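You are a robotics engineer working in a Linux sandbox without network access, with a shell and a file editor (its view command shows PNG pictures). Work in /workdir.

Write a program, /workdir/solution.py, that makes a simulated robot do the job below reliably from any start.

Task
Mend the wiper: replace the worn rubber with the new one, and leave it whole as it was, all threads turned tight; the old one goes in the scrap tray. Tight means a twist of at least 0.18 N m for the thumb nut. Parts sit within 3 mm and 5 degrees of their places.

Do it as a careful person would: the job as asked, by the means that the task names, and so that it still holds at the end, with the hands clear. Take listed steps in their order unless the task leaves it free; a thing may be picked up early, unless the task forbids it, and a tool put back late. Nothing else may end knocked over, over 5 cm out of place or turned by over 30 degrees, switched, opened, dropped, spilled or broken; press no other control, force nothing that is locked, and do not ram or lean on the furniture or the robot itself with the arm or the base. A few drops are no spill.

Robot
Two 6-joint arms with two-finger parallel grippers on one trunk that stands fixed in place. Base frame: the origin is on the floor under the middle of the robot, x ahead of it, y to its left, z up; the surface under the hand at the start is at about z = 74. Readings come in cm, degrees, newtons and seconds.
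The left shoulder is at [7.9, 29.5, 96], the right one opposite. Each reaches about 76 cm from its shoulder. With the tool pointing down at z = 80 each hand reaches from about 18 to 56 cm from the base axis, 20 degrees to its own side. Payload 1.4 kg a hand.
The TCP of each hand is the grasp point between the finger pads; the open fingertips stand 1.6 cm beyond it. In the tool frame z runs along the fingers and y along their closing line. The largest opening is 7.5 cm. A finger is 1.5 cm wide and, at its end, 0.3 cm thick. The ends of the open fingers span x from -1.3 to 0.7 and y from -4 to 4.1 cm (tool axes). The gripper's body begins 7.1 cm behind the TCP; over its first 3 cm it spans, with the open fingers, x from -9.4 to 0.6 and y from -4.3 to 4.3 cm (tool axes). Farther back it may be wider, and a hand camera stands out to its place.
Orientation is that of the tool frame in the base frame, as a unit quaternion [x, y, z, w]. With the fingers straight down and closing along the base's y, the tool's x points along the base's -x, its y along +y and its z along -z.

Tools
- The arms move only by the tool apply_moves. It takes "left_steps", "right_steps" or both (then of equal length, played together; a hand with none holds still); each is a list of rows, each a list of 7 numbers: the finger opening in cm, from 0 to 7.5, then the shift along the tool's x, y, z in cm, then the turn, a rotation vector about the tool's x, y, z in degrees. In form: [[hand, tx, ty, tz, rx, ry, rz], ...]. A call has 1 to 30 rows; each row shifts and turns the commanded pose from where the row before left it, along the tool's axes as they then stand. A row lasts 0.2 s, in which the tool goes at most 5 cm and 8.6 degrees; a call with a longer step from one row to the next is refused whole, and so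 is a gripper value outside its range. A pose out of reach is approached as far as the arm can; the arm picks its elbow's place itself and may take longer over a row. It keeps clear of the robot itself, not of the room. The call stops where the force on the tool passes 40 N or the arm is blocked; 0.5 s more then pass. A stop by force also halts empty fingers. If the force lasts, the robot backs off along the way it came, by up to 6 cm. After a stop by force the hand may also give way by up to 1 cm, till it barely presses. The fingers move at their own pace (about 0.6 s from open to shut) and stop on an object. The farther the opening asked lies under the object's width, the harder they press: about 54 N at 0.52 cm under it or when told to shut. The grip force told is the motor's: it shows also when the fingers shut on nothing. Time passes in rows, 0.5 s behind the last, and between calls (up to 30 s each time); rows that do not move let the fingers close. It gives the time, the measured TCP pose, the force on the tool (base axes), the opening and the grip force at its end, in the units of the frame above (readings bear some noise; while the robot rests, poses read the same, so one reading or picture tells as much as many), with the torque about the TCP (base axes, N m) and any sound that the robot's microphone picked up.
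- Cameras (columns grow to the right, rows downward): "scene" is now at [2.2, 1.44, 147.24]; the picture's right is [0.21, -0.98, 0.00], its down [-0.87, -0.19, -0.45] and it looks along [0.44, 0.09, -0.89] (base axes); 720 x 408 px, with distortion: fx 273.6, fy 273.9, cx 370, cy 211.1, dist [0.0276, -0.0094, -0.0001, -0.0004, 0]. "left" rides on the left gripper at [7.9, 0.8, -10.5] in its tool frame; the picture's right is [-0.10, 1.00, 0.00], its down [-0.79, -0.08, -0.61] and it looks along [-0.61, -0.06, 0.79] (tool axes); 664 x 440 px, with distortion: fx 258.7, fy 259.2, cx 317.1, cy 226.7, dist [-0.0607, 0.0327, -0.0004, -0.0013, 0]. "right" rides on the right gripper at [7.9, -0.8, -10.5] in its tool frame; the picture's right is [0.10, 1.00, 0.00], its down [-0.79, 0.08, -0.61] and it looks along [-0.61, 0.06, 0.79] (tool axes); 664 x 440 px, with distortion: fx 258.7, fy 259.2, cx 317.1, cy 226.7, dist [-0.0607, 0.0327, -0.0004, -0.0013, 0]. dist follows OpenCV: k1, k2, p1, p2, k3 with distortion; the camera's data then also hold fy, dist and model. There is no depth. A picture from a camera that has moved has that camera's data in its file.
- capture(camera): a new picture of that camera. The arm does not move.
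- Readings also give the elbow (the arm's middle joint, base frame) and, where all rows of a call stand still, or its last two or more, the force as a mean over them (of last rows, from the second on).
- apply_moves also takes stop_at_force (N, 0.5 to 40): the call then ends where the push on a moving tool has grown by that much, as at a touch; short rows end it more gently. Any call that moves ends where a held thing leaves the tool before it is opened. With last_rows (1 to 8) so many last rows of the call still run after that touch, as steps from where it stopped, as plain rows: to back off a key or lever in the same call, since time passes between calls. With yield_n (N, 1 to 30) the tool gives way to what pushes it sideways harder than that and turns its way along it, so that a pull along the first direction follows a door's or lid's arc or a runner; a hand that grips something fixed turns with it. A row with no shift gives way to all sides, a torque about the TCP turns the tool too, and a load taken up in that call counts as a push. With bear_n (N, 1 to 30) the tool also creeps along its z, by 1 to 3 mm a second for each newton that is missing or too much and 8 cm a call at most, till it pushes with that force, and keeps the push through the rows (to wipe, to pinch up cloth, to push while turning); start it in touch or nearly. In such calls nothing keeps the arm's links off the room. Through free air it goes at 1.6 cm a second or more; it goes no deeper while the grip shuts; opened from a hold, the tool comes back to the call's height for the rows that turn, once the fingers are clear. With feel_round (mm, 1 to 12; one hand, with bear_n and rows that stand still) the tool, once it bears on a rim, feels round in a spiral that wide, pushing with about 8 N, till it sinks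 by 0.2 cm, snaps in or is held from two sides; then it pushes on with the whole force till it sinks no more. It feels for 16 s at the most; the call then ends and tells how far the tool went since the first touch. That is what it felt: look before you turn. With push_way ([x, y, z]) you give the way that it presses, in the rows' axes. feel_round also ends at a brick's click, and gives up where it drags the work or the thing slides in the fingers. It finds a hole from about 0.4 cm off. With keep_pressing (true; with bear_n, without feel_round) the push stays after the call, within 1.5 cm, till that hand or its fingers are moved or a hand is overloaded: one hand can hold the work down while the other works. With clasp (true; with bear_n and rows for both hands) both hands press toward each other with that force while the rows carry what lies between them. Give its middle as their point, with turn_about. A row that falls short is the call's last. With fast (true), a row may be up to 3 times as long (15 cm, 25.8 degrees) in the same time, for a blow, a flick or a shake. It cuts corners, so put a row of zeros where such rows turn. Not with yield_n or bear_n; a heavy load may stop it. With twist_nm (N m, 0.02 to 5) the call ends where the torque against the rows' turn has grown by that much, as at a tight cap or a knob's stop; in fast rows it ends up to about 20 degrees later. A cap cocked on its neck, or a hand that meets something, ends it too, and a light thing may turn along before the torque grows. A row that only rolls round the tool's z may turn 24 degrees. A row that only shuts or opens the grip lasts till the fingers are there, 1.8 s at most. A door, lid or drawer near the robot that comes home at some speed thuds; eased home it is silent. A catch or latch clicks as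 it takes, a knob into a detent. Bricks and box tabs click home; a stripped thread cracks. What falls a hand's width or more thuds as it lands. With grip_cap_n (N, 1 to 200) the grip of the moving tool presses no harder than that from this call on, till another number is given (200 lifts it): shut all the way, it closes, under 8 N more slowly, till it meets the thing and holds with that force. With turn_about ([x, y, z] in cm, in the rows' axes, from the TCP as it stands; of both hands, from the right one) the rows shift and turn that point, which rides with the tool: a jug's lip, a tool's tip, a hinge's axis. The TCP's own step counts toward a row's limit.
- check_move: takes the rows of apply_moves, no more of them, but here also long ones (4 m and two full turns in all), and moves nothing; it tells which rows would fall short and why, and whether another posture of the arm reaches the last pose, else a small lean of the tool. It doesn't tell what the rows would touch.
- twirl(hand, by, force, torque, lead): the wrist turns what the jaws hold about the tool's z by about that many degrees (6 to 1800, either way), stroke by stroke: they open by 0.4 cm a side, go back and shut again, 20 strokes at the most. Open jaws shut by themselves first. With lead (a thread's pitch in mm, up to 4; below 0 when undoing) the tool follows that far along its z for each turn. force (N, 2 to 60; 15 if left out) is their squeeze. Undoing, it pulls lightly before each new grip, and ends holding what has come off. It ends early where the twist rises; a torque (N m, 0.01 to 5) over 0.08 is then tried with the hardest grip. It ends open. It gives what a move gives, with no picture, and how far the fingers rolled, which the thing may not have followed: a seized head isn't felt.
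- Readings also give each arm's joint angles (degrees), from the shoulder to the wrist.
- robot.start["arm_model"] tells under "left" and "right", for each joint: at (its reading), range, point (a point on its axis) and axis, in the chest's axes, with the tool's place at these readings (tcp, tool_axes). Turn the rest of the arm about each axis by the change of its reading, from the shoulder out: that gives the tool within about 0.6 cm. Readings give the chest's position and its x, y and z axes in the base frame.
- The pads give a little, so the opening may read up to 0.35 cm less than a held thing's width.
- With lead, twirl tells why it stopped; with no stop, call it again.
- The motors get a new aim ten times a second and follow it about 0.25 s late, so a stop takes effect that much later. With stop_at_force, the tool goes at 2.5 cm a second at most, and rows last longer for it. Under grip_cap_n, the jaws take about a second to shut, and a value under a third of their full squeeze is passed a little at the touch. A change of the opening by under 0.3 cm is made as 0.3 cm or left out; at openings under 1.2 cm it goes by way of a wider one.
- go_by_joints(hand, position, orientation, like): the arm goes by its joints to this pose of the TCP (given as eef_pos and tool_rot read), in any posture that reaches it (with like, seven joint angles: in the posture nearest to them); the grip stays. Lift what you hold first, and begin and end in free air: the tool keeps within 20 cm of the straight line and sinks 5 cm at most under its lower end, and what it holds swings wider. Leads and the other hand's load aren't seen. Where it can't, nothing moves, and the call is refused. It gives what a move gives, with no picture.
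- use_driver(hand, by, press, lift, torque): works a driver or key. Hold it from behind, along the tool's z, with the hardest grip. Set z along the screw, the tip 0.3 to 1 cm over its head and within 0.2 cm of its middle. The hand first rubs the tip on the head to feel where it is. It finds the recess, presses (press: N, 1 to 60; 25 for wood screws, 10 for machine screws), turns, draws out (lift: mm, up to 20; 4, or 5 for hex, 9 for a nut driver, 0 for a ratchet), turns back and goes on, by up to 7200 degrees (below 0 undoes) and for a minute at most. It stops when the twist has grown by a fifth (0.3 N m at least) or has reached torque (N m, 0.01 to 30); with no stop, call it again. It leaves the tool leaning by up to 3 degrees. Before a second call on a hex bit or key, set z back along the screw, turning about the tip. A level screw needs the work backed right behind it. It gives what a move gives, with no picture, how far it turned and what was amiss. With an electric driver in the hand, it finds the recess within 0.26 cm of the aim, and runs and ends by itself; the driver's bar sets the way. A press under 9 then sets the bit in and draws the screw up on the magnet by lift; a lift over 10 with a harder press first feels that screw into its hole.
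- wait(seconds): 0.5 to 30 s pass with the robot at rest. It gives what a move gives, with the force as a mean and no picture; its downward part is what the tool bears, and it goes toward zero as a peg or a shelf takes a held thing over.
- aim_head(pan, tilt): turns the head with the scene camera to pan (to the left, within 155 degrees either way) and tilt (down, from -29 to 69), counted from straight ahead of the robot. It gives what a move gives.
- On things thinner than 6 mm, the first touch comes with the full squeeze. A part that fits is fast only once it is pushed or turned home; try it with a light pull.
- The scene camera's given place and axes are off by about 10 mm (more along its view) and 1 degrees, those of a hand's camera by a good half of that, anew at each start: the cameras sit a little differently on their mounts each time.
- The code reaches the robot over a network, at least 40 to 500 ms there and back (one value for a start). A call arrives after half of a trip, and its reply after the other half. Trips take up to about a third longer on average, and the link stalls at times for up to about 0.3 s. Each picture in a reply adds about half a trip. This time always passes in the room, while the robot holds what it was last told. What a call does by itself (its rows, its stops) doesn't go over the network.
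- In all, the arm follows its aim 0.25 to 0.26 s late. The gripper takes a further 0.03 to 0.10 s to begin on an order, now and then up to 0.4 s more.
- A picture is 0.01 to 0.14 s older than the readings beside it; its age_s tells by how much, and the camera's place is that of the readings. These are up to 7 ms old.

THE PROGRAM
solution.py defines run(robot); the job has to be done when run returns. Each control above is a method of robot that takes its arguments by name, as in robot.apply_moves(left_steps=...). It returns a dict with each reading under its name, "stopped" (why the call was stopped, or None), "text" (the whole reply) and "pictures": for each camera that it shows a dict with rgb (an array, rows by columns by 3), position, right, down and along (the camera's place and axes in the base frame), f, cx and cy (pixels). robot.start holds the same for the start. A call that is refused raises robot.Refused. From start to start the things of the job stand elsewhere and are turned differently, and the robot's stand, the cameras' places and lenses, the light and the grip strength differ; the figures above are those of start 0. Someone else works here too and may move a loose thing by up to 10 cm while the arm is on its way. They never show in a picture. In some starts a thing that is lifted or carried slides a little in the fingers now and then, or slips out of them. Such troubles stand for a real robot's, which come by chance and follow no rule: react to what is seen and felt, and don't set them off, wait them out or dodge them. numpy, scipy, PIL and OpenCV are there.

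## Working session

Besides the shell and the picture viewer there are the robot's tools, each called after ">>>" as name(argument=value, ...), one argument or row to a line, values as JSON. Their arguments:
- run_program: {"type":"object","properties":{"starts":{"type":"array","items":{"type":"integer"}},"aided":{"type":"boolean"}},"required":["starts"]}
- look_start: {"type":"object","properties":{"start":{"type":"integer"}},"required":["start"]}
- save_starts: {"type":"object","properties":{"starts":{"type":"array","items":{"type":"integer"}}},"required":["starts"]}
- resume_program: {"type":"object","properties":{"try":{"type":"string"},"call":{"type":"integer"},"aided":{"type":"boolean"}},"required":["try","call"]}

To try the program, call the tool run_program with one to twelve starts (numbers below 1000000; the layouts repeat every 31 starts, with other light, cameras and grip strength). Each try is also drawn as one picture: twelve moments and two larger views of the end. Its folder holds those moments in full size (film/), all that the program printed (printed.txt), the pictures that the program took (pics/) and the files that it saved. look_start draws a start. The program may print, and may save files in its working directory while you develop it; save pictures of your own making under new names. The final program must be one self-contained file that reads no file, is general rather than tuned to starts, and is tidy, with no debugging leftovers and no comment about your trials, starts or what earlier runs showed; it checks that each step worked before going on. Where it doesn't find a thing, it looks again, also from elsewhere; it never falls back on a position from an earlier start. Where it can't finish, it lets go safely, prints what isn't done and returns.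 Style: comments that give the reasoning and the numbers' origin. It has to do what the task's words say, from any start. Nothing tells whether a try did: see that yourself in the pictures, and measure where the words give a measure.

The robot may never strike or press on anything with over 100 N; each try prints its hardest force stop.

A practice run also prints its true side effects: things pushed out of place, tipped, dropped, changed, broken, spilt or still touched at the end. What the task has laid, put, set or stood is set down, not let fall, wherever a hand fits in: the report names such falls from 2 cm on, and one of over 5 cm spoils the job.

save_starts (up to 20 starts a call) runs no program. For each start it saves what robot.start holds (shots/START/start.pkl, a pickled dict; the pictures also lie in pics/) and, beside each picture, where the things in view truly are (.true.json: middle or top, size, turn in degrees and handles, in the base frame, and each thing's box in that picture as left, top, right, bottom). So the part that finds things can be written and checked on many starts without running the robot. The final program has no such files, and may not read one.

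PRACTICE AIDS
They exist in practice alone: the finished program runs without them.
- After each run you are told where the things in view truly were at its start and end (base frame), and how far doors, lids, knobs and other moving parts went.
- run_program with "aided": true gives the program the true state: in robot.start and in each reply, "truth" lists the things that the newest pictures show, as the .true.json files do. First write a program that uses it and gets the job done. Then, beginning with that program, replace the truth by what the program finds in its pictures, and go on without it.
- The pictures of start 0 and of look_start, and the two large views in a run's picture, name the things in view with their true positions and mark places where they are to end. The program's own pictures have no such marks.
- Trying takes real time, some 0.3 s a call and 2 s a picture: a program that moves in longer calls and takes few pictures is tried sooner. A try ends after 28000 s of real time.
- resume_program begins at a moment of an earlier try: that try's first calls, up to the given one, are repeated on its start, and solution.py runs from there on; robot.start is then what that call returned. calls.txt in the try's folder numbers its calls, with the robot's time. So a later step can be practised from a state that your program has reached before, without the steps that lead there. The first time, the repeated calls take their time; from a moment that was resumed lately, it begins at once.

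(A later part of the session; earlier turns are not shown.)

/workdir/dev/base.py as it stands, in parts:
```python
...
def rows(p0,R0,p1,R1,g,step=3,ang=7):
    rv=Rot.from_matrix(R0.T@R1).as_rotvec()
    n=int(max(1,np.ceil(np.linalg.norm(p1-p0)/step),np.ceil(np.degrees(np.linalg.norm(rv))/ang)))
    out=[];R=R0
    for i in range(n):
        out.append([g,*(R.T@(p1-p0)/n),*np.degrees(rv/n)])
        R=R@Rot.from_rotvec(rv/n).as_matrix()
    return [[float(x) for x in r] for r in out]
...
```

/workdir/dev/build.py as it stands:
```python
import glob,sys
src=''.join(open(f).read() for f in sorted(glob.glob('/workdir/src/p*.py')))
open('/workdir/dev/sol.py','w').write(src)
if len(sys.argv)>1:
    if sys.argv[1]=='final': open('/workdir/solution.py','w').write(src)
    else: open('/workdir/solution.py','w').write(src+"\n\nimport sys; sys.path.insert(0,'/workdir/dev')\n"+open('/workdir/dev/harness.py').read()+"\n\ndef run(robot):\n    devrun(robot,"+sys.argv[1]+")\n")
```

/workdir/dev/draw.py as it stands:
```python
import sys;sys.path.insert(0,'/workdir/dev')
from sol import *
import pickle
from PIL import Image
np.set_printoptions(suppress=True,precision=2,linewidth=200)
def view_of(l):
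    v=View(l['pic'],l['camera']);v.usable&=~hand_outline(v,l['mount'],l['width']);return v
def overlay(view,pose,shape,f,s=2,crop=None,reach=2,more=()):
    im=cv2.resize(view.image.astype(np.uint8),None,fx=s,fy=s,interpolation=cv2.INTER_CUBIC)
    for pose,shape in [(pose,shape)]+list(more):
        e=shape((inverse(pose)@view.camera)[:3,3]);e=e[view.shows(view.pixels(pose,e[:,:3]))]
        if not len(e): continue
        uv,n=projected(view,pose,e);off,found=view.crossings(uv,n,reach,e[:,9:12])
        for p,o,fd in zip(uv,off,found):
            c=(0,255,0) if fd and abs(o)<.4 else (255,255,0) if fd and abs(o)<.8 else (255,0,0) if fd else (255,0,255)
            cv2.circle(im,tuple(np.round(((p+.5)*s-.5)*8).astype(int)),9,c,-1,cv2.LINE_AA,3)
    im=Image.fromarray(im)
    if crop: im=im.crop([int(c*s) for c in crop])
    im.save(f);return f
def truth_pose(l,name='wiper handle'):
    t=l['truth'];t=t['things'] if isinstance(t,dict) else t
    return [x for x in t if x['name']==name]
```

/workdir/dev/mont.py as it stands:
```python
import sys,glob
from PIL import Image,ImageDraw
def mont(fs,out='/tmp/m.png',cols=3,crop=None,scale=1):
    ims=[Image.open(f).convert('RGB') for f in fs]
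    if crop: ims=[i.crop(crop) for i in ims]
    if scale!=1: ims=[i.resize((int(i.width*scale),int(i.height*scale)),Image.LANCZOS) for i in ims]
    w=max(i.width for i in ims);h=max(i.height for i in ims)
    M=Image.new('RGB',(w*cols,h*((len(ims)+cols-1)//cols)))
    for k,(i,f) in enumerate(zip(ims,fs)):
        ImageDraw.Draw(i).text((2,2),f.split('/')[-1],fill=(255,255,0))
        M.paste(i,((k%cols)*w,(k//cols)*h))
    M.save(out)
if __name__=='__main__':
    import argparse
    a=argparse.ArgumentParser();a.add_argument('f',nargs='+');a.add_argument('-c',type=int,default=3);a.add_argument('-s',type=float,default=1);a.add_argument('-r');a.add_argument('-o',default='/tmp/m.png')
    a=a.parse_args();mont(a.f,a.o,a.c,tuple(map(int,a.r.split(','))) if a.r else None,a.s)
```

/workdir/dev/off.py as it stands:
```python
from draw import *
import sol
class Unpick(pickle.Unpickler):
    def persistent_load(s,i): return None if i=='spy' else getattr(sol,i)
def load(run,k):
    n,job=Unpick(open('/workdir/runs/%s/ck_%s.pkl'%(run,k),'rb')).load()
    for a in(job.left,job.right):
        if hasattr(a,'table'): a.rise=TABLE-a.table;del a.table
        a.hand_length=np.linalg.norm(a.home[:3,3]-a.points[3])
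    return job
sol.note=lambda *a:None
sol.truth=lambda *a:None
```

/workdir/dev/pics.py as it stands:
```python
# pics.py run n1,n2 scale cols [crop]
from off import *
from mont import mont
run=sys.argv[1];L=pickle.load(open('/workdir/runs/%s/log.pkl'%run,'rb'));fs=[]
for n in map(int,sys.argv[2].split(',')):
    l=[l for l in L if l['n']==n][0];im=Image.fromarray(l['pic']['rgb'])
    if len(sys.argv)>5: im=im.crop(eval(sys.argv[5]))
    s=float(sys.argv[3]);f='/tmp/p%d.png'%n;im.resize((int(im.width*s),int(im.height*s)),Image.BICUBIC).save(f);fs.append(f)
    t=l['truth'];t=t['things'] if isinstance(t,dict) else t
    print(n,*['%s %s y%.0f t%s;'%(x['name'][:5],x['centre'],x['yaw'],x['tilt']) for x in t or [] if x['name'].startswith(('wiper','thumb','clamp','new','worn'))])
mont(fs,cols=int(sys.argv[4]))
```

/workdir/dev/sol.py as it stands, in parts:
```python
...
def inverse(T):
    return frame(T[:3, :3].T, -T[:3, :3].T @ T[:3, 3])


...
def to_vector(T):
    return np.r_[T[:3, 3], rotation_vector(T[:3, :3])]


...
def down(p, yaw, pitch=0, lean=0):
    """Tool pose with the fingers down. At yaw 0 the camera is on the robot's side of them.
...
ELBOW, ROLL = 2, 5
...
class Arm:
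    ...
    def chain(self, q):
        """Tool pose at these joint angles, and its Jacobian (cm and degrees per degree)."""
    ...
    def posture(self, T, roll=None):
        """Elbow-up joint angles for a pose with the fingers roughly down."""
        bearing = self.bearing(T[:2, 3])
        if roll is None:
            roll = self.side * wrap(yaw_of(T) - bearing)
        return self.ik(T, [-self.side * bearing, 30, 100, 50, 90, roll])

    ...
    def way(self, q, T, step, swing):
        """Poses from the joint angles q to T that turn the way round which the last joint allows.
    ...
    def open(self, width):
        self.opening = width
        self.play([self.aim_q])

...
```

```bash
cd /workdir; sed -n 228,252p runs/055_start13/notes.txt | cut -c1-220; echo; sed -n 52,100p runs/055_start13/notes.txt | cut -c1-220
```

```text
518|876 == 9 screw on the right nut
521|883 sight wiper [-1.94  1.5  -0.32 -0.18  0.19  1.73] 0.90 96
523|885 sight thumb nut [ 0.06 -0.17  0.09  0.01  0.   -0.  ] 0.81 26
525|888 sight thumb nut [-0.04  0.05 -0.09 -0.01  0.    0.  ] 0.94 30
527|890 sight thumb nut [-0.1   0.02  0.08  0.04  0.08  0.  ] 0.97 31
540|905 sight thumb nut [-0.12  0.14 -0.01  0.01 -0.01  0.  ] 0.91 29
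540|905 touch [-0.07 -0.23 -0.01 -0.24  0.31 -0.79]
541|907 took thumb nut 2.33 [ 0.04  0.28  0.    0.34 -0.25  0.8 ]
543|908 load thumb nut [ 0.02  0.19 -0.01 -0.35  0.37  0.  ] 0.95 21
548|916 load thumb nut [ 0.04  0.02 -0.06 -0.03  0.33  0.  ] 0.68 15
548|916 sight wiper [ 0.09  0.03  0.03  0.06  0.03 -0.05] 0.89 109
560|933 peck [0.7 0. ] -0.06 11 [ 0.66 -0.41 -0.06 -2.55  0.82 -6.95]
565|937 load thumb nut [ 0.04  0.01 -0.04 -0.06  0.02 -0.  ] 0.73 16
565|937 sight wiper [-0.02  0.01  0.07  0.07  0.05 -0.03] 0.92 112
577|954 peck [0. 0.] -0.00 11 [ 0.86 -0.38 -0.   -2.65  0.72 -6.7 ]
590|972 peck [-0.05  0.04] -0.04 11 [ 0.79 -0.29 -0.04 -2.61  1.4   0.06]
603|989 peck [ 0.01 -0.09] -0.02 11 [ 0.76 -0.32 -0.02 -2.39  1.22 -3.85]
616|1007 peck [0.07 0.09] -0.02 11 [ 0.75 -0.33 -0.02 -2.8   1.77 -5.38]
622|1012 load thumb nut [ 0.02 -0.   -0.02  0.09  0.12 -0.  ] 0.73 16
622|1012 sight wiper [ 0.05  0.01  0.07  0.07  0.05 -0.08] 0.90 109
634|1029 peck [-0.13 -0.02] -0.52 11 [ 0.97 -0.13 -0.52 -1.25  0.79 -1.75]
638|1039 sight wiper [ 0.06 -0.13  0.03  0.03  0.01 -0.09] 0.67 84
638|1039 TROUBLE Stuck('the wiper has shifted under the hand') grip_nut:1503 < fit_nut:1717 < <lambda>:1359
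642|1046 sight wiper [ 0.05  0.02 -0.19  0.5  -0.15 -0.22] 0.72 83
645|1051 sight wiper [ 0.17 -0.11  0.06  0.03  0.03  0.24] 0.69 94

122|229 sight wiper [ 0.14 -0.03 -0.01  0.07 -0.01  0.2 ] 0.87 68
127|236 load thumb nut [-0.01  0.19 -0.31 -0.1   0.38  0.  ] 0.70 16
127|236 sight wiper [-2.16 -0.82  0.04  1.    0.54 25.19] 1.00 39
127|236 lifted -0.07189304397800353 0.8995678442707202
   T; wiper [34.5, -0.7, 75.8] y-63 t0; thumb [29.1, 3.2, 77.2] y-62 t0; thumb [34.4, -7.6, 78.3] y-25 t6
131|242 load thumb nut [-0.    0.02 -0.02  0.25  0.58 -0.  ] 0.78 18
132|244 put thumb nut [-0.17  0.12  0.08  0.11  0.24  0.07]
137|249 sight thumb nut [ 0.21  0.14 -0.08 -0.01  0.01  0.  ] 0.88 28
   T; wiper [34.5, -0.7, 75.8] y-63 t0; thumb [29.1, 3.2, 77.2] y-62 t0; thumb [30.1, -17.5, 74.7] y52 t0
137|249 == 4 take off the left nut
140|255 sight wiper [ 2.68 -0.59  0.21  2.32 -1.48 -4.66] 0.94 116
143|263 sight wiper [-2.73  0.65 -0.22 -2.08  1.57  4.67] 0.86 112
143|263 slid [  1.4    1.2    0.01  -0.26  -0.04 -28.34]
   T; wiper [34.5, -0.7, 75.8] y-63 t0; new r [55.9, -23.7, 75.0] y-177 t0; scrap [52.9, 24.5, 75.1] y-109 t0; spare [54.5, -27.5, 74.3] y-90 t0
143|263 slide left [ -0.     5.65   2.7    0.   180.     0.  ]
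146|270 sight wiper [ 1.89  0.7   0.12 -0.16  0.01 -4.68] 0.51 53
146|270 TROUBLE Stuck('the wiper is no longer where it was') take:1189 < slide_wiper:1426 < bring_wiper:1455 < find_wiper:1462 < learn_work_place:1467 < take_off_nut:1588 < <lambda>:1359
149|274 sight wiper [ 2.62 -0.79  0.31  1.69 -1.06 -4.61] 0.94 130
152|282 sight wiper [-2.6   0.72 -0.3  -1.61  1.11  4.57] 0.82 108
152|282 slid [  1.38   1.27   0.01  -0.34  -0.07 -28.3 ]
   T; wiper [34.5, -0.7, 75.8] y-63 t0; new r [55.9, -23.7, 75.0] y-177 t0; scrap [52.9, 24.5, 75.1] y-109 t0; spare [54.5, -27.5, 74.3] y-90 t0
152|282 slide right [   0.      5.65    2.7  -180.      0.      0.  ]
154|285 sight wiper [ 0.7   0.2   1.16 -0.34 -0.11  0.01] 0.78 60
156|287 sight wiper [ 0.17 -0.04 -0.07  0.16 -0.22 -0.21] 0.84 51
159|294 took wiper 0.0 [ 0.03  0.14  0.31  0.23 -0.15  0.06]
159|294 TROUBLE Stuck('the right hand has missed the wiper') take:1198 < slide_wiper:1426 < bring_wiper:1455 < find_wiper:1462 < learn_work_place:1467 < take_off_nut:1588 < <lambda>:1359
165|304 sight wiper [ 1.85 -0.68 -0.91  2.11 -1.02 -4.59] 0.97 114
168|312 sight wiper [-2.71  0.62 -0.2  -1.91  1.21  4.78] 0.81 105
168|312 slid [  1.37   1.17   0.03  -0.32   0.05 -28.29]
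   T; wiper [34.5, -0.7, 75.8] y-63 t0; new r [55.9, -23.7, 75.0] y-177 t0; scrap [52.9, 24.5, 75.1] y-109 t0; spare [54.5, -27.5, 74.3] y-90 t0
168|312 slide left [ -2.     5.65   2.7    0.   180.     0.  ]
171|320 sight wiper [ 1.33  1.46 -0.03 -0.08  0.13 -4.51] 0.48 51
171|320 TROUBLE Stuck('the wiper is no longer where it was') take:1189 < slide_wiper:1426 < bring_wiper:1455 < find_wiper:1462 < learn_work_place:1467 < take_off_nut:1588 < <lambda>:1359
174|324 sight wiper [ 2.66 -0.73  0.18  1.83 -1.12 -4.51] 0.97 114
177|331 sight wiper [-2.65  0.7  -0.19 -1.8   1.12  4.51] 0.85 112
177|331 slid [  1.36   1.2    0.04  -0.35   0.05 -28.29]
   T; wiper [34.5, -0.7, 75.8] y-63 t0; new r [55.9, -23.7, 75.0] y-177 t0; scrap [52.9, 24.5, 75.1] y-109 t0; spare [54.5, -27.5, 74.3] y-90 t0
177|331 slide right [  -2.      5.65    2.7  -180.      0.      0.  ]
179|334 sight wiper [ 1.65 -1.67  1.18 -0.19  0.08  0.21] 0.72 51
181|338 sight wiper [-0.77  1.72 -0.02 -0.11 -0.29 -0.37] 0.86 54
181|338 TROUBLE Stuck('the wiper is no longer where it was') take:1189 < slide_wiper:1426 < bring_wiper:1455 < find_wiper:1462 < learn_work_place:1467 < take_off_nut:1588 < <lambda>:1359
186|348 sight wiper [ 1.82 -0.6  -0.98  2.18 -1.25 -4.6 ] 0.97 114
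189|356 sight wiper [-2.75  0.57 -0.17 -1.86  1.48  4.78] 0.85 108
189|356 slid [  1.4    1.19   0.03  -0.38   0.01 -28.3 ]
   T; wiper [34.5, -0.7, 75.8] y-63 t0; new r [55.9, -23.7, 75.0] y-177 t0; scrap [52.9, 24.5, 75.1] y-109 t0; spare [54.5, -27.5, 74.3] y-90 t0
189|356 slide left [ -0.28   5.65   2.78   0.   170.     0.  ]
192|363 sight wiper [ 1.69  1.1   0.03 -0.19 -0.07 -4.3 ] 0.50 52
192|363 TROUBLE Stuck('the wiper is no longer where it was') take:1189 < slide_wiper:1426 < bring_wiper:1455 < find_wiper:1462 < learn_work_place:1467 < take_off_nut:1588 < <lambda>:1359
195|367 sight wiper [ 2.72 -0.67  0.25  1.83 -1.13 -4.43] 0.93 112
```

```bash
cd /workdir/dev; python3 pics.py 055_start13 548,565,622,638 1.0 2 2>&1 | tail; python3 - <<'E'
import pickle,numpy as np
np.set_printoptions(suppress=True,precision=2,linewidth=200)
L=pickle.load(open('/workdir/runs/055_start13/log.pkl','rb'))
for l in L:
    if l['n'] in(521,548,565,622,638): print(l['n'],l['q'],l['offsets'])
E
ls ../runs/055_start13 ../runs/055_start13/film; grep -n "cal " ../runs/055_start13/notes.txt
```

```text
548 wiper [36.0, -0.4, 75.8] y-88 t0; new r [32.1, -0.5, 75.0] y-88 t0; clamp [33.1, -0.6, 76.0] y-88 t0; thumb [28.2, 17.6, 74.7] y-97 t0; thumb [30.7, -5.5, 78.7] y175 t1; worn  [52.7, 24.6, 74.8] y-20 t0;
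565 wiper [36.0, -0.4, 75.8] y-88 t0; new r [32.1, -0.5, 75.0] y-88 t0; clamp [33.1, -0.6, 76.0] y-88 t0; thumb [28.2, 17.6, 74.7] y-97 t0; thumb [30.9, -5.4, 78.9] y175 t1; worn  [52.7, 24.6, 74.8] y-20 t0;
622 wiper [36.0, -0.4, 75.8] y-88 t0; new r [32.1, -0.5, 75.0] y-88 t0; clamp [33.1, -0.6, 76.0] y-88 t0; thumb [28.2, 17.6, 74.7] y-97 t0; thumb [31.2, -5.4, 79.0] y175 t1; worn  [52.7, 24.6, 74.8] y-20 t0;
638 wiper [36.1, -0.4, 75.8] y-88 t0; new r [32.1, -0.5, 75.0] y-88 t0; clamp [33.1, -0.6, 76.0] y-88 t0; thumb [28.2, 17.6, 74.7] y-97 t0; thumb [35.5, -6.8, 76.0] y-96 t105; worn  [52.7, 24.6, 74.8] y-20 t0;
521 [46.99 42.86 69.97 62.6  91.59 -1.51] [-0.    0.54  1.    2.41 -2.47  3.9 ]
548 [  54.87   26.47  114.67   36.28   90.68 -103.1 ] [-0.    0.54  1.    2.41 -2.47  3.9 ]
565 [  54.77   26.43  114.22   36.49   90.83 -103.23] [-0.    0.54  1.    2.41 -2.47  3.9 ]
622 [  54.06   26.35  114.08   36.41   90.32 -103.41] [-0.    0.54  1.    2.41 -2.47  3.9 ]
638 [  52.03   28.68  114.7    33.29   91.54 -104.23] [-0.    0.54  1.    2.41 -2.47  3.9 ]
../runs/055_start13:
calls.txt
ck_0.pkl
ck_1.pkl
ck_2.pkl
ck_3.pkl
ck_4.pkl
ck_5.pkl
ck_6.pkl
ck_7.pkl
ck_8.pkl
ck_9.pkl
ck_end.pkl
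film
film.png
log.pkl
notes.txt
pics
printed.txt
solution.py

../runs/055_start13/film:
00_0s.png
01_34s.png
02_84s.png
03_122s.png
04_184s.png
05_263s.png
06_414s.png
07_574s.png
08_709s.png
09_831s.png
10_1023s.png
11_1191s.png
13:19|24 cal [ 0.    0.42 -0.01  4.03 -2.81  1.34 -0.03 -3.22 -0.14 -0.96] [0.04 0.03 0.03 0.34 0.29 0.19]
36:62|91 cal [-0.    0.54  1.    2.41 -2.47  3.9   0.23  0.08  0.18 -2.73] [0.04 0.08 0.08 0.37 0.18 0.14]
120:237|428 cal [-0.    0.11  1.25 -1.88 -2.38  3.27  0.46 -0.81 -1.08  3.5 ] [0.04 0.08 0.09 0.28 0.23 0.14]
```

View /tmp/m.png

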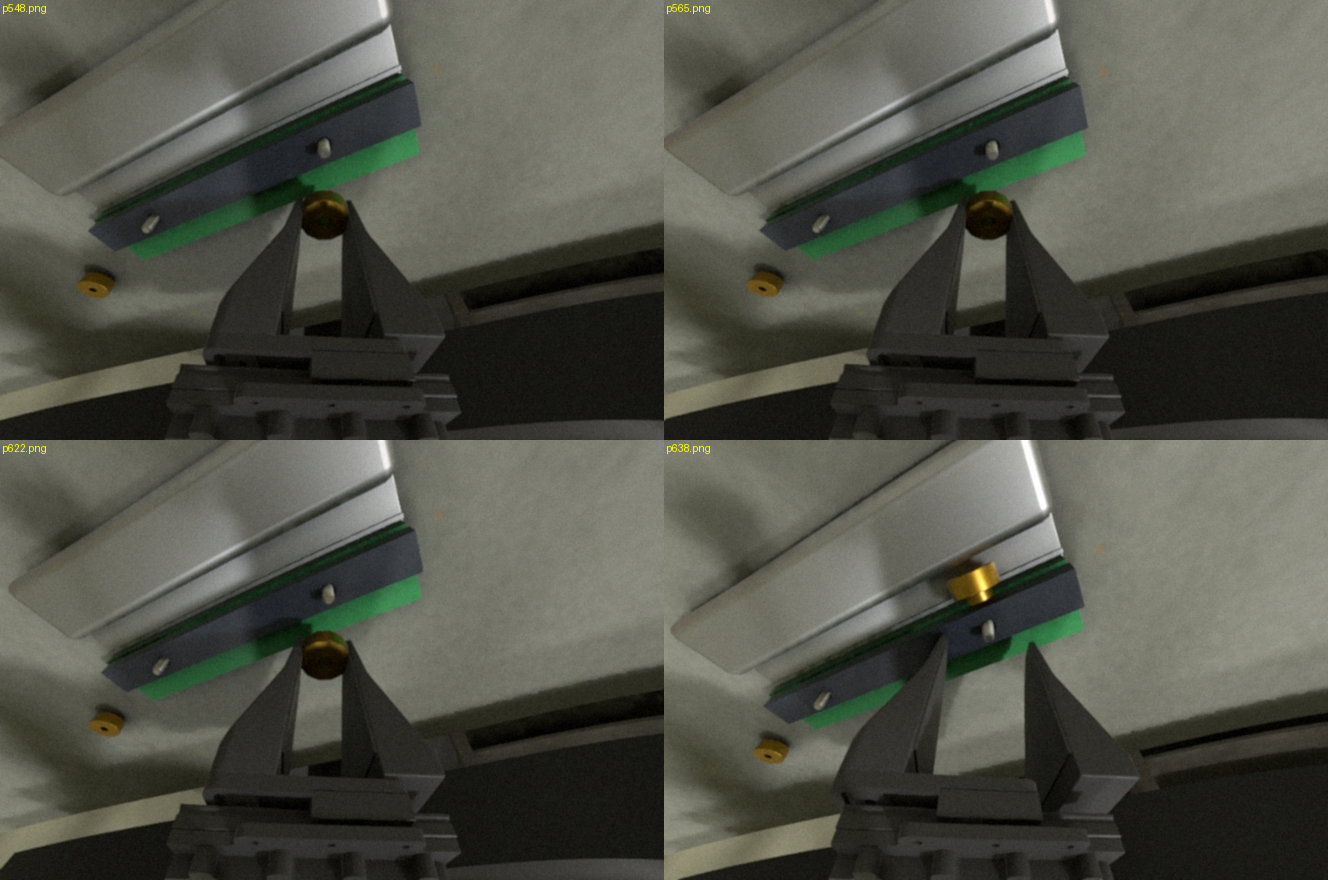

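```bash
cd /workdir; grep -nE "TROUBLE|DROPPED|   >|peck|twists|left [0-9]|== (8|9|10)" runs/055_start24/notes.txt | cut -c1-200 | head -30; echo; grep -nE "TROUBLE|   >|== 10|sight thumb|survey th" runs/055_start19/notes.txt | cut -c1-260 | tail -32 | head -16; python3 - <<'E'
import glob,re,numpy as np
r=[]
for f in glob.glob('/workdir/runs/05[25]_*/notes.txt'):
    for l in open(f):
        if ' peck ' in l:
            v=np.array(re.findall(r'\[([^\]]*)\]',l)[1].split(),float);r.append((np.hypot(*v[:2]),f.split('/')[3],l.strip()))
r.sort(reverse=True)
print(len(r));[print(x[1:]) for x in r[:22]]
E
```

```text
122:300|575 peck [0.7 0. ] 0.07 4 [-0.11 -0.05  0.07  0.14 -0.04  0.07]
125:317|601 peck [0. 0.] 0.03 11 [ 0.06 -0.09  0.03  0.05 -0.22  0.  ]
126:328|618 peck [-0.05  0.04] -0.56 10 [ 0.18 -0.09 -0.56  0.28 -0.76 -0.01]
130:333|626 == 8 fit the clamp bar
139:   > 351 apply_moves stopped in row 10 (left hand): the held thing left the tool; the commanded pose is now the measured one
140:351|658 TROUBLE Stuck('the left hand is stopped or has lost the clamp bar') play:807 < ease:836 < follow:862 < travel:1033 < carry:1247 < look_past:1645 < seek_studs:1667 < fit_strip:1686 < <lambd
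141:351|658 DROPPED clamp bar 0.0 [27.79  9.01 77.39]
173:421|770 peck [0.7 0. ] 0.04 2 [ 0.04 -0.1   0.04 -0.06  0.07 -0.01]
176:436|793 peck [0. 0.] -0.64 9 [-0.08 -0.07 -0.64  0.12  0.81 -0.09]
180:441|800 == 9 screw on the right nut
191:473|853 peck [0.7 0. ] -0.02 7 [ 0.04  0.02 -0.02  0.46  0.45 -0.98]
194:490|877 peck [0. 0.] -0.50 11 [ 0.15  0.04 -0.5   0.83  0.97  2.58]
203:591|1075 left 176
205:620|1115 twists [0.08 0.09 0.14 0.08 0.07 0.04 0.07 0.11 0.08 0.05 0.04 0.04 0.07 0.07 0.05] most 856 w 2.30
207:637|1141 twists [0.04 0.1  0.1  0.26 0.46 0.36] most 796 w 2.30
209:641|1146 == 10 screw on the left nut
231:681|1212 peck [0.7 0. ] -0.02 2 [-0.02  0.05 -0.02  0.64  0.06  0.96]
234:698|1236 peck [0. 0.] -0.03 11 [ 0.01  0.03 -0.03  1.18  0.76  3.89]
235:710|1254 peck [-0.05  0.04] -0.43 11 [ 0.06  0.11 -0.43  1.44  0.37  3.67]
244:758|1374 left 171
246:780|1402 twists [0.06 0.02 0.1  0.04 0.09 0.1  0.05 0.05 0.05 0.08 0.09 0.11 0.22 0.17 0.22 0.33 0.37] most 868 w 2.30
252:804|1440 twists [0.28 0.56 0.33] most 348 w 2.37
257:824|1470 twists [0.18 0.25 0.23 0.31 0.34 0.43] most 336 w 2.46

54:138|245 sight thumb nut [ 0.02  0.12 -0.07  0.01 -0.    0.  ] 0.97 31
84:234|430 sight thumb nut [ 0.15 -0.22 -0.03 -0.    0.01  0.  ] 0.94 30
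162:430|733 sight thumb nut [-0.01 -0.21 -0.   -0.    0.03  0.  ] 0.97 31
163:432|736 sight thumb nut [ 0.04  0.04 -0.03 -0.03 -0.01  0.  ] 0.91 29
164:434|738 sight thumb nut [-0.02  0.03  0.05  0.04  0.02 -0.  ] 0.94 30
165:439|745 sight thumb nut [-0.07  0.   -0.01  0.04 -0.01 -0.  ] 1.00 32
187:537|929 == 10 screw on the left nut
189:542|939 sight thumb nut [-0.12  0.28  0.04 -0.01  0.01 -0.  ] 0.91 29
190:544|941 sight thumb nut [-7.94 -5.22  0.11  0.05 -0.01 -0.  ] 0.91 29
191:546|944 sight thumb nut [ 0.    0.    0.   -0.03 -0.01 -0.  ] 0.00 0
192:546|944 TROUBLE Stuck('the thumb nut is no longer where it was') take:1189 < pick_up:1314 < start_nut:1700 < fit_nut:1715 < <lambda>:1359
194:552|952 sight thumb nut [-0.15  0.1   0.07 -0.02 -0.02 -0.  ] 0.81 26
195:   > 553 apply_moves left hand out of reach, approached as far as the arm can: row 3 (row 3: the arm would meet the robot's body; short by 0.7 cm and 0.0 degrees)
196:553|954 TROUBLE Stuck('the left arm is stopped on its way') travel:1036 < take:1183 < pick_up:1314 < start_nut:1700 < fit_nut:1715 < <lambda>:1359
198:559|961 sight thumb nut [-0.07  0.03  0.07  0.   -0.    0.  ] 0.88 28
199:   > 560 apply_moves left hand out of reach, approached as far as the arm can: row 3 (row 3: the arm would meet the robot's body; short by 0.3 cm and 0.0 degrees)
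233
('055_start13', '634|1029 peck [-0.13 -0.02] -0.52 11 [ 0.97 -0.13 -0.52 -1.25  0.79 -1.75]')
('055_start13', '577|954 peck [0. 0.] -0.00 11 [ 0.86 -0.38 -0.   -2.65  0.72 -6.7 ]')
('055_start13', '590|972 peck [-0.05  0.04] -0.04 11 [ 0.79 -0.29 -0.04 -2.61  1.4   0.06]')
('055_start13', '603|989 peck [ 0.01 -0.09] -0.02 11 [ 0.76 -0.32 -0.02 -2.39  1.22 -3.85]')
('055_start13', '616|1007 peck [0.07 0.09] -0.02 11 [ 0.75 -0.33 -0.02 -2.8   1.77 -5.38]')
('055_start13', '560|933 peck [0.7 0. ] -0.06 11 [ 0.66 -0.41 -0.06 -2.55  0.82 -6.95]')
('052_start4', '333|635 peck [-0.05  0.04] -0.75 7 [ 0.31 -0.13 -0.75 -0.24 -1.42  0.11]')
('055_start16', '338|656 peck [-0.05  0.04] -0.61 5 [ 0.26 -0.08 -0.61 -0.09 -1.12  0.1 ]')
('055_start20', '415|759 peck [-0.04  0.15] -0.51 11 [ 0.2  -0.18 -0.51  0.17 -1.28  0.05]')
('052_start1', '420|720 peck [-0.04  0.15] -0.42 7 [ 0.15 -0.2  -0.42 -0.12 -0.83 -0.1 ]')
('052_start8', '449|729 peck [ 0.01 -0.09] 0.52 1 [-0.21  0.13  0.52  0.94 -0.11  0.2 ]')
('055_start17', '363|603 peck [0.07 0.09] -0.67 6 [ 0.18 -0.14 -0.67 -0.38 -0.95  0.09]')
('055_start22', '420|681 peck [-0.05  0.04] -0.49 11 [ 0.08  0.21 -0.49  2.03  0.19  4.52]')
('055_start15', '443|744 peck [0.7 0. ] -0.06 2 [ 0.2  -0.07 -0.06  0.74 -0.06  1.33]')
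('052_start8', '435|710 peck [0. 0.] 0.55 11 [-0.2   0.05  0.55  0.99 -0.05  0.19]')
('052_start3', '388|682 peck [0. 0.] -0.68 4 [-0.18 -0.1  -0.68  0.23  1.41 -0.16]')
('055_start23', '420|797 peck [-0.05  0.04] -0.54 8 [ 0.14 -0.15 -0.54  0.14 -0.81  0.16]')
('055_start24', '328|618 peck [-0.05  0.04] -0.56 10 [ 0.18 -0.09 -0.56  0.28 -0.76 -0.01]')
('055_start14', '336|582 peck [0. 0.] -0.67 7 [ 0.18 -0.09 -0.67  0.2  -1.37 -0.04]')
('055_start15', '365|628 peck [0.07 0.09] -0.52 11 [ 0.16 -0.12 -0.52 -0.25 -0.76  0.1 ]')
('055_start22', '314|530 peck [0. 0.] -0.74 4 [ 0.18 -0.08 -0.74  0.   -1.    0.17]')
('052_start3', '347|615 peck [-0.05  0.04] -0.42 8 [ 0.12 -0.15 -0.42 -0.05 -0.87  0.14]')
```

```bash
cd /workdir; sed -n 194,232p runs/055_start24/notes.txt | cut -c1-200; sed -n 244,262p runs/055_start24/notes.txt | cut -c1-200; cat dev/jumps.py
```

```text
490|877 peck [0. 0.] -0.50 11 [ 0.15  0.04 -0.5   0.83  0.97  2.58]
494|888 sight wiper [-0.04  0.01 -0.03 -0.05  0.04 -0.49] 0.85 107
508|914 sight wiper [-0.04  0.02 -0.   -0.03  0.05 -0.11] 0.90 113
518|934 sight wiper [-0.02  0.02 -0.   -0.06  0.04 -0.11] 0.84 104
532|960 sight wiper [-0.03  0.03 -0.   -0.03  0.04 -0.2 ] 0.90 111
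544|984 sight wiper [-0.02  0.03  0.   -0.02  0.05 -0.04] 0.86 107
555|1006 sight wiper [-0.06 -0.08 -0.    0.03 -0.    1.52] 0.83 105
568|1030 sight wiper [-0.    0.01 -0.   -0.01  0.01 -0.04] 0.81 101
582|1056 sight wiper [-0.87 -0.33 -0.01  0.03 -0.03 10.33] 0.78 90
591|1075 left 176
594|1080 sight wiper [-0.93 -0.58  0.01  0.02 -0.02 12.86] 0.88 78
620|1115 twists [0.08 0.09 0.14 0.08 0.07 0.04 0.07 0.11 0.08 0.05 0.04 0.04 0.07 0.07 0.05] most 856 w 2.30
624|1122 sight wiper [-3.41 -3.58 -0.01  0.04  0.02 53.49] 0.63 52
637|1141 twists [0.04 0.1  0.1  0.26 0.46 0.36] most 796 w 2.30
   T; wiper [26.7, -0.8, 75.8] y-15 t0; thumb [28.5, 17.0, 74.7] y-101 t0; thumb [31.7, -5.3, 77.2] y-11 t0
641|1146 == 10 screw on the left nut
644|1153 sight wiper [-1.63  0.51 -0.12  0.2   0.17 -1.18] 0.80 97
646|1155 sight wiper [-0.05  0.06  0.1  -0.08  0.11 -0.33] 0.72 73
646|1155 slid [  4.93   3.66   0.04  -0.29  -0.15 -75.13]
   T; wiper [26.7, -0.8, 75.8] y-15 t0; new r [25.5, -4.6, 75.0] y-15 t0; spare [53.7, -18.6, 74.3] y-91 t0
646|1155 slide left [ -0.     5.65   2.7    0.   180.     0.  ]
648|1160 sight wiper [ 0.14  0.25  0.17 -0.01  0.09  0.33] 0.91 71
650|1162 sight wiper [-0.08 -0.02 -0.05 -0.12  0.05 -0.08] 0.88 52
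652|1167 took wiper 4.19 [ 0.12 -0.13  0.16 -0.21  0.07 -0.46]
658|1178 sight wiper [ 0.07  0.05  0.01  0.09 -0.07 -0.35] 0.97 88
658|1178 slid [-0.12  0.17 -0.08 -0.09  0.07 -1.41]
   T; wiper [33.9, -0.3, 75.8] y-89 t0; new r [30.0, -0.3, 75.0] y-88 t0; spare [53.7, -18.6, 74.3] y-91 t0; scrap [52.0, 34.7, 75.1] y-100 t0
660|1180 sight wiper [ 0.02 -0.   -0.04  0.02 -0.01  0.54] 0.93 86
662|1183 sight thumb nut [-0.22  0.43  0.01 -0.   -0.01 -0.  ] 0.88 28
664|1186 sight thumb nut [ 0.04 -0.02 -0.   -0.01 -0.01  0.  ] 0.91 29
666|1188 sight thumb nut [-0.08 -0.08  0.   -0.01 -0.    0.  ] 0.97 31
670|1194 sight thumb nut [-0.06  0.    0.   -0.04  0.04 -0.  ] 0.97 31
670|1194 touch [ 0.09 -0.11  0.   -0.32 -0.73 -0.11]
671|1196 took thumb nut 2.34 [-0.08  0.12 -0.01  0.23  0.78  0.18]
673|1198 load thumb nut [-0.02  0.07  0.02 -0.14  0.02  0.  ] 0.82 18
678|1205 load thumb nut [ 0.02 -0.   -0.02  0.03 -0.19  0.  ] 0.86 19
678|1205 sight wiper [-0.03 -0.03  0.02  0.07  0.02 -0.13] 0.96 55
681|1212 peck [0.7 0. ] -0.02 2 [-0.02  0.05 -0.02  0.64  0.06  0.96]
686|1217 load thumb nut [-0.   -0.    0.    0.1  -0.03  0.  ] 0.86 19
758|1374 left 171
761|1380 sight wiper [ 0.02  0.   -0.   -0.01  0.01  0.22] 0.92 70
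780|1402 twists [0.06 0.02 0.1  0.04 0.09 0.1  0.05 0.05 0.05 0.08 0.09 0.11 0.22 0.17 0.22 0.33 0.37] most 868 w 2.30
   T; wiper [33.7, -0.2, 75.8] y-88 t0; thumb [30.5, 5.7, 77.2] y-77 t0; thumb [30.9, -6.3, 77.2] y-84 t0
784|1408 == 11 make sure that the right nut is tight
787|1415 sight wiper [ 1.55 -0.36  0.06  0.22 -0.25 -1.09] 0.97 115
790|1420 sight wiper [ 0.18 -0.36 -0.05 -0.09  0.01 -0.98] 0.94 139
792|1423 sight wiper [ 0.05  0.17 -0.05 -0.02  0.01  0.67] 0.87 117
804|1440 twists [0.28 0.56 0.33] most 348 w 2.37
808|1445 == 12 make sure that the left nut is tight
811|1452 sight wiper [-1.9   0.34 -0.    0.09 -0.17  0.17] 0.95 105
814|1458 sight wiper [-0.1   0.38 -0.   -0.05  0.   -0.1 ] 0.99 80
816|1460 sight wiper [ 0.06 -0.15  0.   -0.01  0.    0.59] 0.91 69
824|1470 twists [0.18 0.25 0.23 0.31 0.34 0.43] most 336 w 2.46
828|1475 == 13 put the wiper back in its place
830|1478 sight wiper [-0.08 -0.15 -0.01 -0.07 -0.1  -0.19] 0.98 123
830|1478 slid [18.45 10.73  0.01  0.07  0.11  7.52]
   T; wiper [33.6, -0.2, 75.8] y-89 t0; new r [29.7, -0.2, 75.0] y-89 t0; spare [53.7, -18.6, 74.3] y-91 t0; scrap [52.0, 34.7, 75.1] y-100 t0
830|1478 slide left [ -0.55   5.65   2.81   0.   160.     0.  ]
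# things that changed place between two looks while the hands were far from them
import pickle,glob,numpy as np,sys
for run in sys.argv[1:]:
    try: L=pickle.load(open(run+'/log.pkl','rb'))
    except Exception: continue
    last={};hand=None
    for l in L:
        t=l['truth'];t=t['things'] if isinstance(t,dict) else t
        for x in t or []:
            if 'centre' not in x or x['name']=='thumb nut': continue
            c=np.array(x['centre'])
            if x['name'] in last:
                p,y,n,st=last[x['name']]
                own={'wiper handle':(2,13),'clamp bar':(2,5,8,13),'worn rubber':(2,6),'new rubber':(7,13)}.get(x['name'],())
                if np.linalg.norm(c-p)>1.5 and st not in own and l['stage'] not in own: print(run,n,l['n'],l['stage'],x['name'],p,y,'->',c,x['yaw'])
            last[x['name']]=(c,x['yaw'],l['n'],l['stage'])
```

```bash
cd /workdir; cat > dev/a4.py <<'E'
import re
arm=job.left
print(arm.limits)
res=[]
for z in (75.6,82):
  for pitch in (0,-20,20):
    for y in (-8,0,8,16,24,32,40):
      out=[]
      for yaw in (-120,-90,-60,-30,0,30,60):
        T0=down((34,y,z),yaw,pitch)
        if abs(arm.posture(T0)[ROLL])>115: out.append('  --');continue
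        poses=arm.way(arm.aim_q,T0,100,60)
        n0=len(poses)
        poses+=[down((x,y,z),yaw,pitch) for x in range(33,11,-1)]
        A=arm.aim_pose;rows=[]
        for T in poses:
            rows.append([7.5,*to_vector(inverse(A)@T).round(2).tolist()]);A=T
        t=robot.check_move(left_steps=rows)['text']
        res.append((z,pitch,y,yaw,n0,t))
        m=[(int(a),b) for a,b in re.findall(r'row (\d+): ([^;]*);',t)]
        m=[(34-(a-n0),b) for a,b in m if a>=n0]
        out.append('%3d%s'%(m[0][0],'B' if 'body' in m[0][1] else 'j') if m else '  ok')
      print(z,pitch,y,*out)
print(res[3][-1][:900])
pickle.dump(res,open('res.pkl','wb'))
E
python3 dev/build.py "first=0,last=0,after='a4.py'"
```

```text
(no output)
```

>>> run_program(
  starts=[19],
)

```text
start 19: the program ran to its end; ended at 73 s after 293 calls; force stops 0; side effects: none; picture: runs/056_start19/film.png
truly, at the start (base frame, cm): wiper handle middle [42.6, -1.8, 75.8], turned -123.0 degrees; new rubber middle [46.1, -21.2, 75.0], turned 7.0 degrees; clamp bar middle [40.1, -0.1, 76.0], turned -123.0 degrees; thumb nut middle [43.4, 4.9, 77.2], turned -123.0 degrees; thumb nut middle [36.9, -5.2, 77.2], turned -123.0 degrees; worn rubber middle [39.3, 0.4, 75.0], turned -123.0 degrees; scrap top [51.8, 25.0, 74.4], turned -110.0 degrees; scrap tray middle [51.8, 25.0, 75.1], turned -110.0 degrees; spare rubber board middle [53.1, -24.9, 74.3], turned -95.0 degrees
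truly, at the end (base frame, cm): wiper handle middle [42.6, -1.8, 75.8], turned -123.0 degrees; new rubber middle [46.1, -21.2, 75.0], turned 7.0 degrees; clamp bar middle [40.1, -0.1, 76.0], turned -123.0 degrees; thumb nut middle [43.4, 4.9, 77.2], turned -123.0 degrees; thumb nut middle [36.9, -5.2, 77.2], turned -123.0 degrees; worn rubber middle [39.3, 0.4, 75.0], turned -123.0 degrees; scrap top [51.8, 25.0, 74.4], turned -110.0 degrees; scrap tray middle [51.8, 25.0, 75.1], turned -110.0 degrees; spare rubber board middle [53.1, -24.9, 74.3], turned -95.0 degrees
[[-148.  173.]
 [ -88.  118.]
 [   2.  175.]
 [ -88.   88.]
 [   2.  178.]
 [-118.  118.]]
75.6 0 -8  26B  22B  21B  19B  16B  19B  24j
75.6 0 0  26B  22B  21B  19B  16B  19B  21B
75.6 0 8  26B  22B  21B  19B  16B  19B  21B
75.6 0 16  26B  22B  21B  19B  16B  19B  21B
75.6 0 24  26B  22B  21B  19B  20B  19B  21B
75.6 0 32   --  22B  21B  19B  20B  19B  21B
75.6 0 40   --  22B  21B  19B  17B  18B  21B
75.6 -20 -8  24B  22B  22B  28B  29B  28B   --
75.6 -20 0  24B  22B  23B  28B  29B  28B  26j
75.6 -20 8  24B  22B  23B  28B  29B  28B  24B
75.6 -20 16  24B  22B  22B  28B  29B  28B  24B
75.6 -20 24  24B  22B  22B  28B  29B  28B  24B
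75.6 -20 32   --  22B  22B  28B  29B  28B  24B
75.6 -20 40   --  28j  22B  21B  29B  28B  24B
75.6 20 -8  26B  34j  34j  34j  34j  18B  20B
75.6 20 0  26B  22B  20B  18B  15B  18B  20B
75.6 20 8  26B  22B  20B  18B  15B  18B  20B
75.6 20 16  26B  22B  20B  18B  15B  18B  20B
75.6 20 24  26B  22B  20B  18B  15B  18B  20B
75.6 20 32  26B  22B  20B  18B  15B  18B  20B
75.6 20 40   --  22B  21B  18B  15B  16B  20B
82 0 -8  23B  21B  21B  19B  16B  19B  24j
82 0 0  23B  21B  21B  19B  16B  19B  21B
82 0 8  23B  21B  21B  19B  16B  19B  21B
82 0 16  23B  21B  21B  19B  16B  19B  21B
82 0 24  23B  21B  21B  20B  20B  19B  21B
82 0 32   --  21B  21B  19B  21B  21B  21B
82 0 40   --  21B  21B  19B  16B  18B  21B
82 -20 -8  22B  21B  22B  20B  18B  20B   --
82 -20 0  22B  21B  22B  20B  18B  20B  26j
82 -20 8  22B  21B  22B  20B  18B  20B  22B
82 -20 16  22B  21B  22B  20B  18B  20B  22B
82 -20 24  22B  21B  22B  21B  22B  20B  22B
82 -20 32   --  21B  22B  20B  23B  21B  22B
82 -20 40   --  28j  22B  20B  18B  21B  22B
82 20 -8  34j  34j  34j  34j  34j  19B  20j
82 20 0  27B  22B  34j  34j  17B  19B  20B
82 20 8  27B  22B  20B  19B  17B  19B  20B
82 20 16  27B  22B  20B  19B  17B  19B  20B
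82 20 24  27B  22B  20B  19B  17B  19B  20B
82 20 32  27B  22B  20B  19B  17B  19B  20B
82 20 40   --  22B  20B  19B  17B  19B  20B
left hand would fall short: row 16, 17, 18, 19, 20, 21, 22, 23 (row 16: the arm would meet the robot's body; short by 1.1 cm and 0.0 degrees; no clear posture reaches the last pose from here)
```

```bash
cd /workdir; for f in $(grep -l "left the tool" runs/0[3-5]*/notes.txt); do echo $f; grep -B4 -A3 "left the tool" $f | cut -c1-170 | head -9; done 2>/dev/null | head -80
```

```text
runs/052_start5/notes.txt
125|221 sight wiper [-0.01 -0.03  0.03  0.03 -0.01 -0.36] 0.97 73
130|233 sight wiper [-0.01  0.03  0.04 -0.03 -0.01  0.12] 0.99 74
134|242 load thumb nut [ 0.08  0.04 -0.01 -0.15  0.09  0.  ] 0.87 20
134|242 sight wiper [-0.01 -0.16 -0.01 -0.46  0.47  0.1 ] 0.99 111
   > 137 apply_moves stopped in row 7 (right hand): the held thing left the tool; the commanded pose is now the measured one
137|249 TROUBLE Stuck('the right hand is stopped or has lost the thumb nut') play:808 < ease:837 < follow:863 < glide:866 < travel:1035 < carry:1248 < put:1263 < lay_asid
137|249 DROPPED thumb nut 0.22 [ 28.01 -17.07  75.12]
143|255 sight thumb nut [ 0.33  0.39 -0.68  6.67 -8.01  0.14] 0.88 28
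runs/052_start6/notes.txt
117|198 sight wiper [ 0.02  0.04  0.07  0.03  0.04 -0.06] 0.88 68
122|210 sight wiper [-0.05  0.03  0.07 -0.01  0.04 -0.12] 0.91 71
127|220 load thumb nut [ 0.13  0.05 -0.03 -0.19  0.13  0.  ] 0.86 19
127|220 sight wiper [ 0.11 -0.13 -0.01  0.16 -0.11  0.46] 0.97 109
   > 129 apply_moves stopped in row 9 (right hand): the held thing left the tool; the commanded pose is now the measured one
129|224 TROUBLE Stuck('the right hand is stopped or has lost the thumb nut') play:808 < ease:837 < follow:863 < travel:1034 < carry:1248 < put:1263 < lay_aside:1281 < kee
129|224 DROPPED thumb nut 0.0 [ 28.98 -13.67  78.69]
135|230 sight thumb nut [ 0.76 -4.31 -0.55  1.27 -9.31  0.  ] 0.91 29
--
runs/052_start8/notes.txt
336|565 sight wiper [-0.02 -0.84  0.01 -0.    0.02 -0.61] 0.60 26
341|571 load new rubber [-0.01 -0.   -0.04  0.02  0.17  0.03] 0.90 71
341|571 sight wiper [ 0.12  0.65  0.02 -0.02  0.   -0.32] 0.74 43
345|583 peck [0.7 0. ] 0.13 3 [-0.12  0.03  0.13  0.11  0.26 -0.13]
   > 347 apply_moves stopped in row 3 (right hand): the held thing left the tool; the commanded pose is now the measured one
347|586 TROUBLE Stuck('the right hand is stopped or has lost the new rubber') play:808 < ease:837 < follow:863 < travel:1034 < carry:1248 < look_past:1627 < seek_studs:16
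347|586 DROPPED new rubber 0.0 [29.12 -1.19 78.01]
353|592 sight new rubber [ 1.82  1.27  0.57  0.24 -8.99  0.19] 0.99 83
runs/055_start13/notes.txt
441|770 sight clamp bar [-0.05  0.04  0.    0.09  0.03  0.14] 0.89 62
441|770 touch [ 0.    0.02  0.   -0.17 -0.22  0.02]
442|772 took clamp bar 2.15 [-0.04 -0.01 -0.    0.18  0.3  -0.02]
444|773 load clamp bar [-0.02 -0.03  0.03  0.15  0.17  0.02] 0.91 49
   > 445 apply_moves stopped in row 5 (left hand): the held thing left the tool; the commanded pose is now the measured one
445|775 TROUBLE Stuck('the left hand is stopped or has lost the clamp bar') play:807 < ease:836 < follow:862 < glide:865 < travel:1032 < carry:1247 < look_past:1645 < see
445|775 DROPPED clamp bar 0.0 [32.13 30.25 77.48]
451|782 sight clamp bar [-0.2  -0.14 -0.14  0.44 -0.58  0.38] 1.00 96
runs/055_start24/notes.txt
346|649 sight clamp bar [-0.05  0.08  0.01 -0.05 -0.04  0.24] 0.87 59
346|649 touch [-0.1   0.05  0.01 -0.29 -0.32 -0.02]
347|651 took clamp bar 2.14 [ 0.11 -0.07 -0.    0.29  0.29 -0.  ]
349|653 load clamp bar [ 0.02  0.09  0.02 -0.48  0.11 -0.03] 0.93 54
   > 351 apply_moves stopped in row 10 (left hand): the held thing left the tool; the commanded pose is now the measured one
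351|658 TROUBLE Stuck('the left hand is stopped or has lost the clamp bar') play:807 < ease:836 < follow:862 < travel:1033 < carry:1247 < look_past:1645 < seek_studs:1667
351|658 DROPPED clamp bar 0.0 [27.79  9.01 77.39]
357|665 sight clamp bar [  1.93   4.26   1.3   -1.44   9.81 156.53] 0.87 83
```

```bash
cd /workdir/dev; cat off.py | head -40; cat show2.py | head -40; python3 - <<'E'
import pickle
from PIL import Image
from mont import mont
fs=[]
for run,ns in (('055_start6',(124,131,134,137,140,143,146,149,152,155,158)),('055_start13',(638,642,645,647,663))):
    L=pickle.load(open('/workdir/runs/%s/log.pkl'%run,'rb'))
    print([l['n'] for l in L if l['n']>=ns[0]][:30])
E
```

```text
from draw import *
import sol
class Unpick(pickle.Unpickler):
    def persistent_load(s,i): return None if i=='spy' else getattr(sol,i)
def load(run,k):
    n,job=Unpick(open('/workdir/runs/%s/ck_%s.pkl'%(run,k),'rb')).load()
    for a in(job.left,job.right):
        if hasattr(a,'table'): a.rise=TABLE-a.table;del a.table
        a.hand_length=np.linalg.norm(a.home[:3,3]-a.points[3])
    return job
sol.note=lambda *a:None
sol.truth=lambda *a:None
# overlay using the state at failure (last checkpoint + edits): show2.py run ck n,.. "python setup" s crop
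from off import *
from mont import mont
run,k,ns,setup=sys.argv[1:5];job=load(run,k);L=pickle.load(open('/workdir/runs/%s/log.pkl'%run,'rb'));fs=[]
job.arms=job.left,job.right
thing=job.wiper;exec(setup)
for n in map(int,ns.split(',')):
    l=[l for l in L if l['n']==n][0];v=view_of(l);arm=getattr(job,l['arm']);p=thing.pose
    f=job.sight(arm,thing,globals().get("SP",FAIR),v);print(n,f and (round(f.share,2),f.count,f.play),to_vector(thing.pose))
    fs.append(overlay(v,thing.pose,lambda e:with_play(thing.shape(e),f.play),'/tmp/o%d.png'%n,s=float(sys.argv[5]) if len(sys.argv)>5 else 2,crop=eval(sys.argv[6]) if len(sys.argv)>6 else None));thing.pose=p
mont(fs,cols=min(2,len(fs)))
[124, 131, 134, 137, 140, 143, 146, 149, 152, 155, 158, 160, 168, 171, 174, 177, 180, 183, 186, 189, 192, 195, 197, 203, 206, 209, 212, 215, 218, 221]
[638, 642, 645, 647, 663, 666, 668, 684, 687, 689, 693, 696, 698, 714, 717, 719]
```

```bash
cd /workdir/dev; cat layouts.py | head -30; python3 - <<'E'
from off import *
import glob
for r in sorted(glob.glob('/workdir/runs/05[25]_*')):
    r=r.split('/')[-1]
    try: j=load(r,3)
    except Exception as e: continue
    L=pickle.load(open('/workdir/runs/%s/log.pkl'%r,'rb'))
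    xs={}
    for l in L:
        if l['stage'] in(3,4,9,10) and 'sights' in l and l['sights'][0]['thing']=='wiper' and l['sights'][0]['fit']:
            a=getattr(j,l['arm']);T=a.chain(l['q'])[0]
            if T[2,3]<80: xs.setdefault(l['arm'],[]).append(T[0,3])
    print(r,j.work_place[:2,3],'edge %.1f'%j.table_edge,{k:round(min(v),1) for k,v in xs.items()})
E
```

```text
import json,numpy as np,cv2,pickle
def rect(c,s,y):
    a=np.radians(y);R=np.array([[np.cos(a),-np.sin(a)],[np.sin(a),np.cos(a)]])
    return np.array([[1,1],[1,-1],[-1,-1],[-1,1]])*np.array(s[:2])/2@R.T+c[:2]
if __name__=='__main__':
    ims=[];S=2.4
    for n in range(31):
        t=json.load(open(f'shots/{n}/pics/000_scene.true.json'))['things'];im=np.full((150,220,3),255,np.uint8)
        for c in('left','right'): t+=json.load(open(f'shots/{n}/pics/000_{c}.true.json'))['things']
        px=lambda P:np.c_[110-P[:,1]*S,150-(P[:,0]-17)*S].round().astype(np.int32)
        for name,col in(('spare rubber board',(120,170,200)),('scrap tray',(0,0,220)),('new rubber',(0,170,0)),('wiper handle',(150,150,150)),('worn rubber',(0,120,255))):
            for x in t:
                if x['name']==name: cv2.fillPoly(im,[px(rect(x['centre'],x['size'],x['yaw']))],col);break
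        cv2.polylines(im,[px(rect([34,0],[10.85,22],0))],True,(0,0,0));cv2.putText(im,str(n),(2,12),0,.4,(0,0,0));cv2.rectangle(im,(0,0),(219,149),(0,0,0))
        for s in(1,-1): cv2.circle(im,tuple(px(np.array([[6,30*s]]))[0].tolist()),int(47*S),(200,100,100))
        ims.append(im);s=pickle.load(open(f'shots/{n}/start.pkl','rb'))
        if n%6==0: print(n,s['chest position'],[x['foot_top_z'] for x in t if x['name']=='wiper handle'][:1],s['arm_model']['left']['point'][0])
    ims+=[ims[0]*0]*5
    cv2.imwrite('/tmp/m.png',np.vstack([np.hstack(ims[i:i+6]) for i in range(0,36,6)]))Traceback (most recent call last):
  File "<stdin>", line 13, in <module>
AttributeError: 'Job' object has no attribute 'work_place'. Did you mean: 'first_place'?
```

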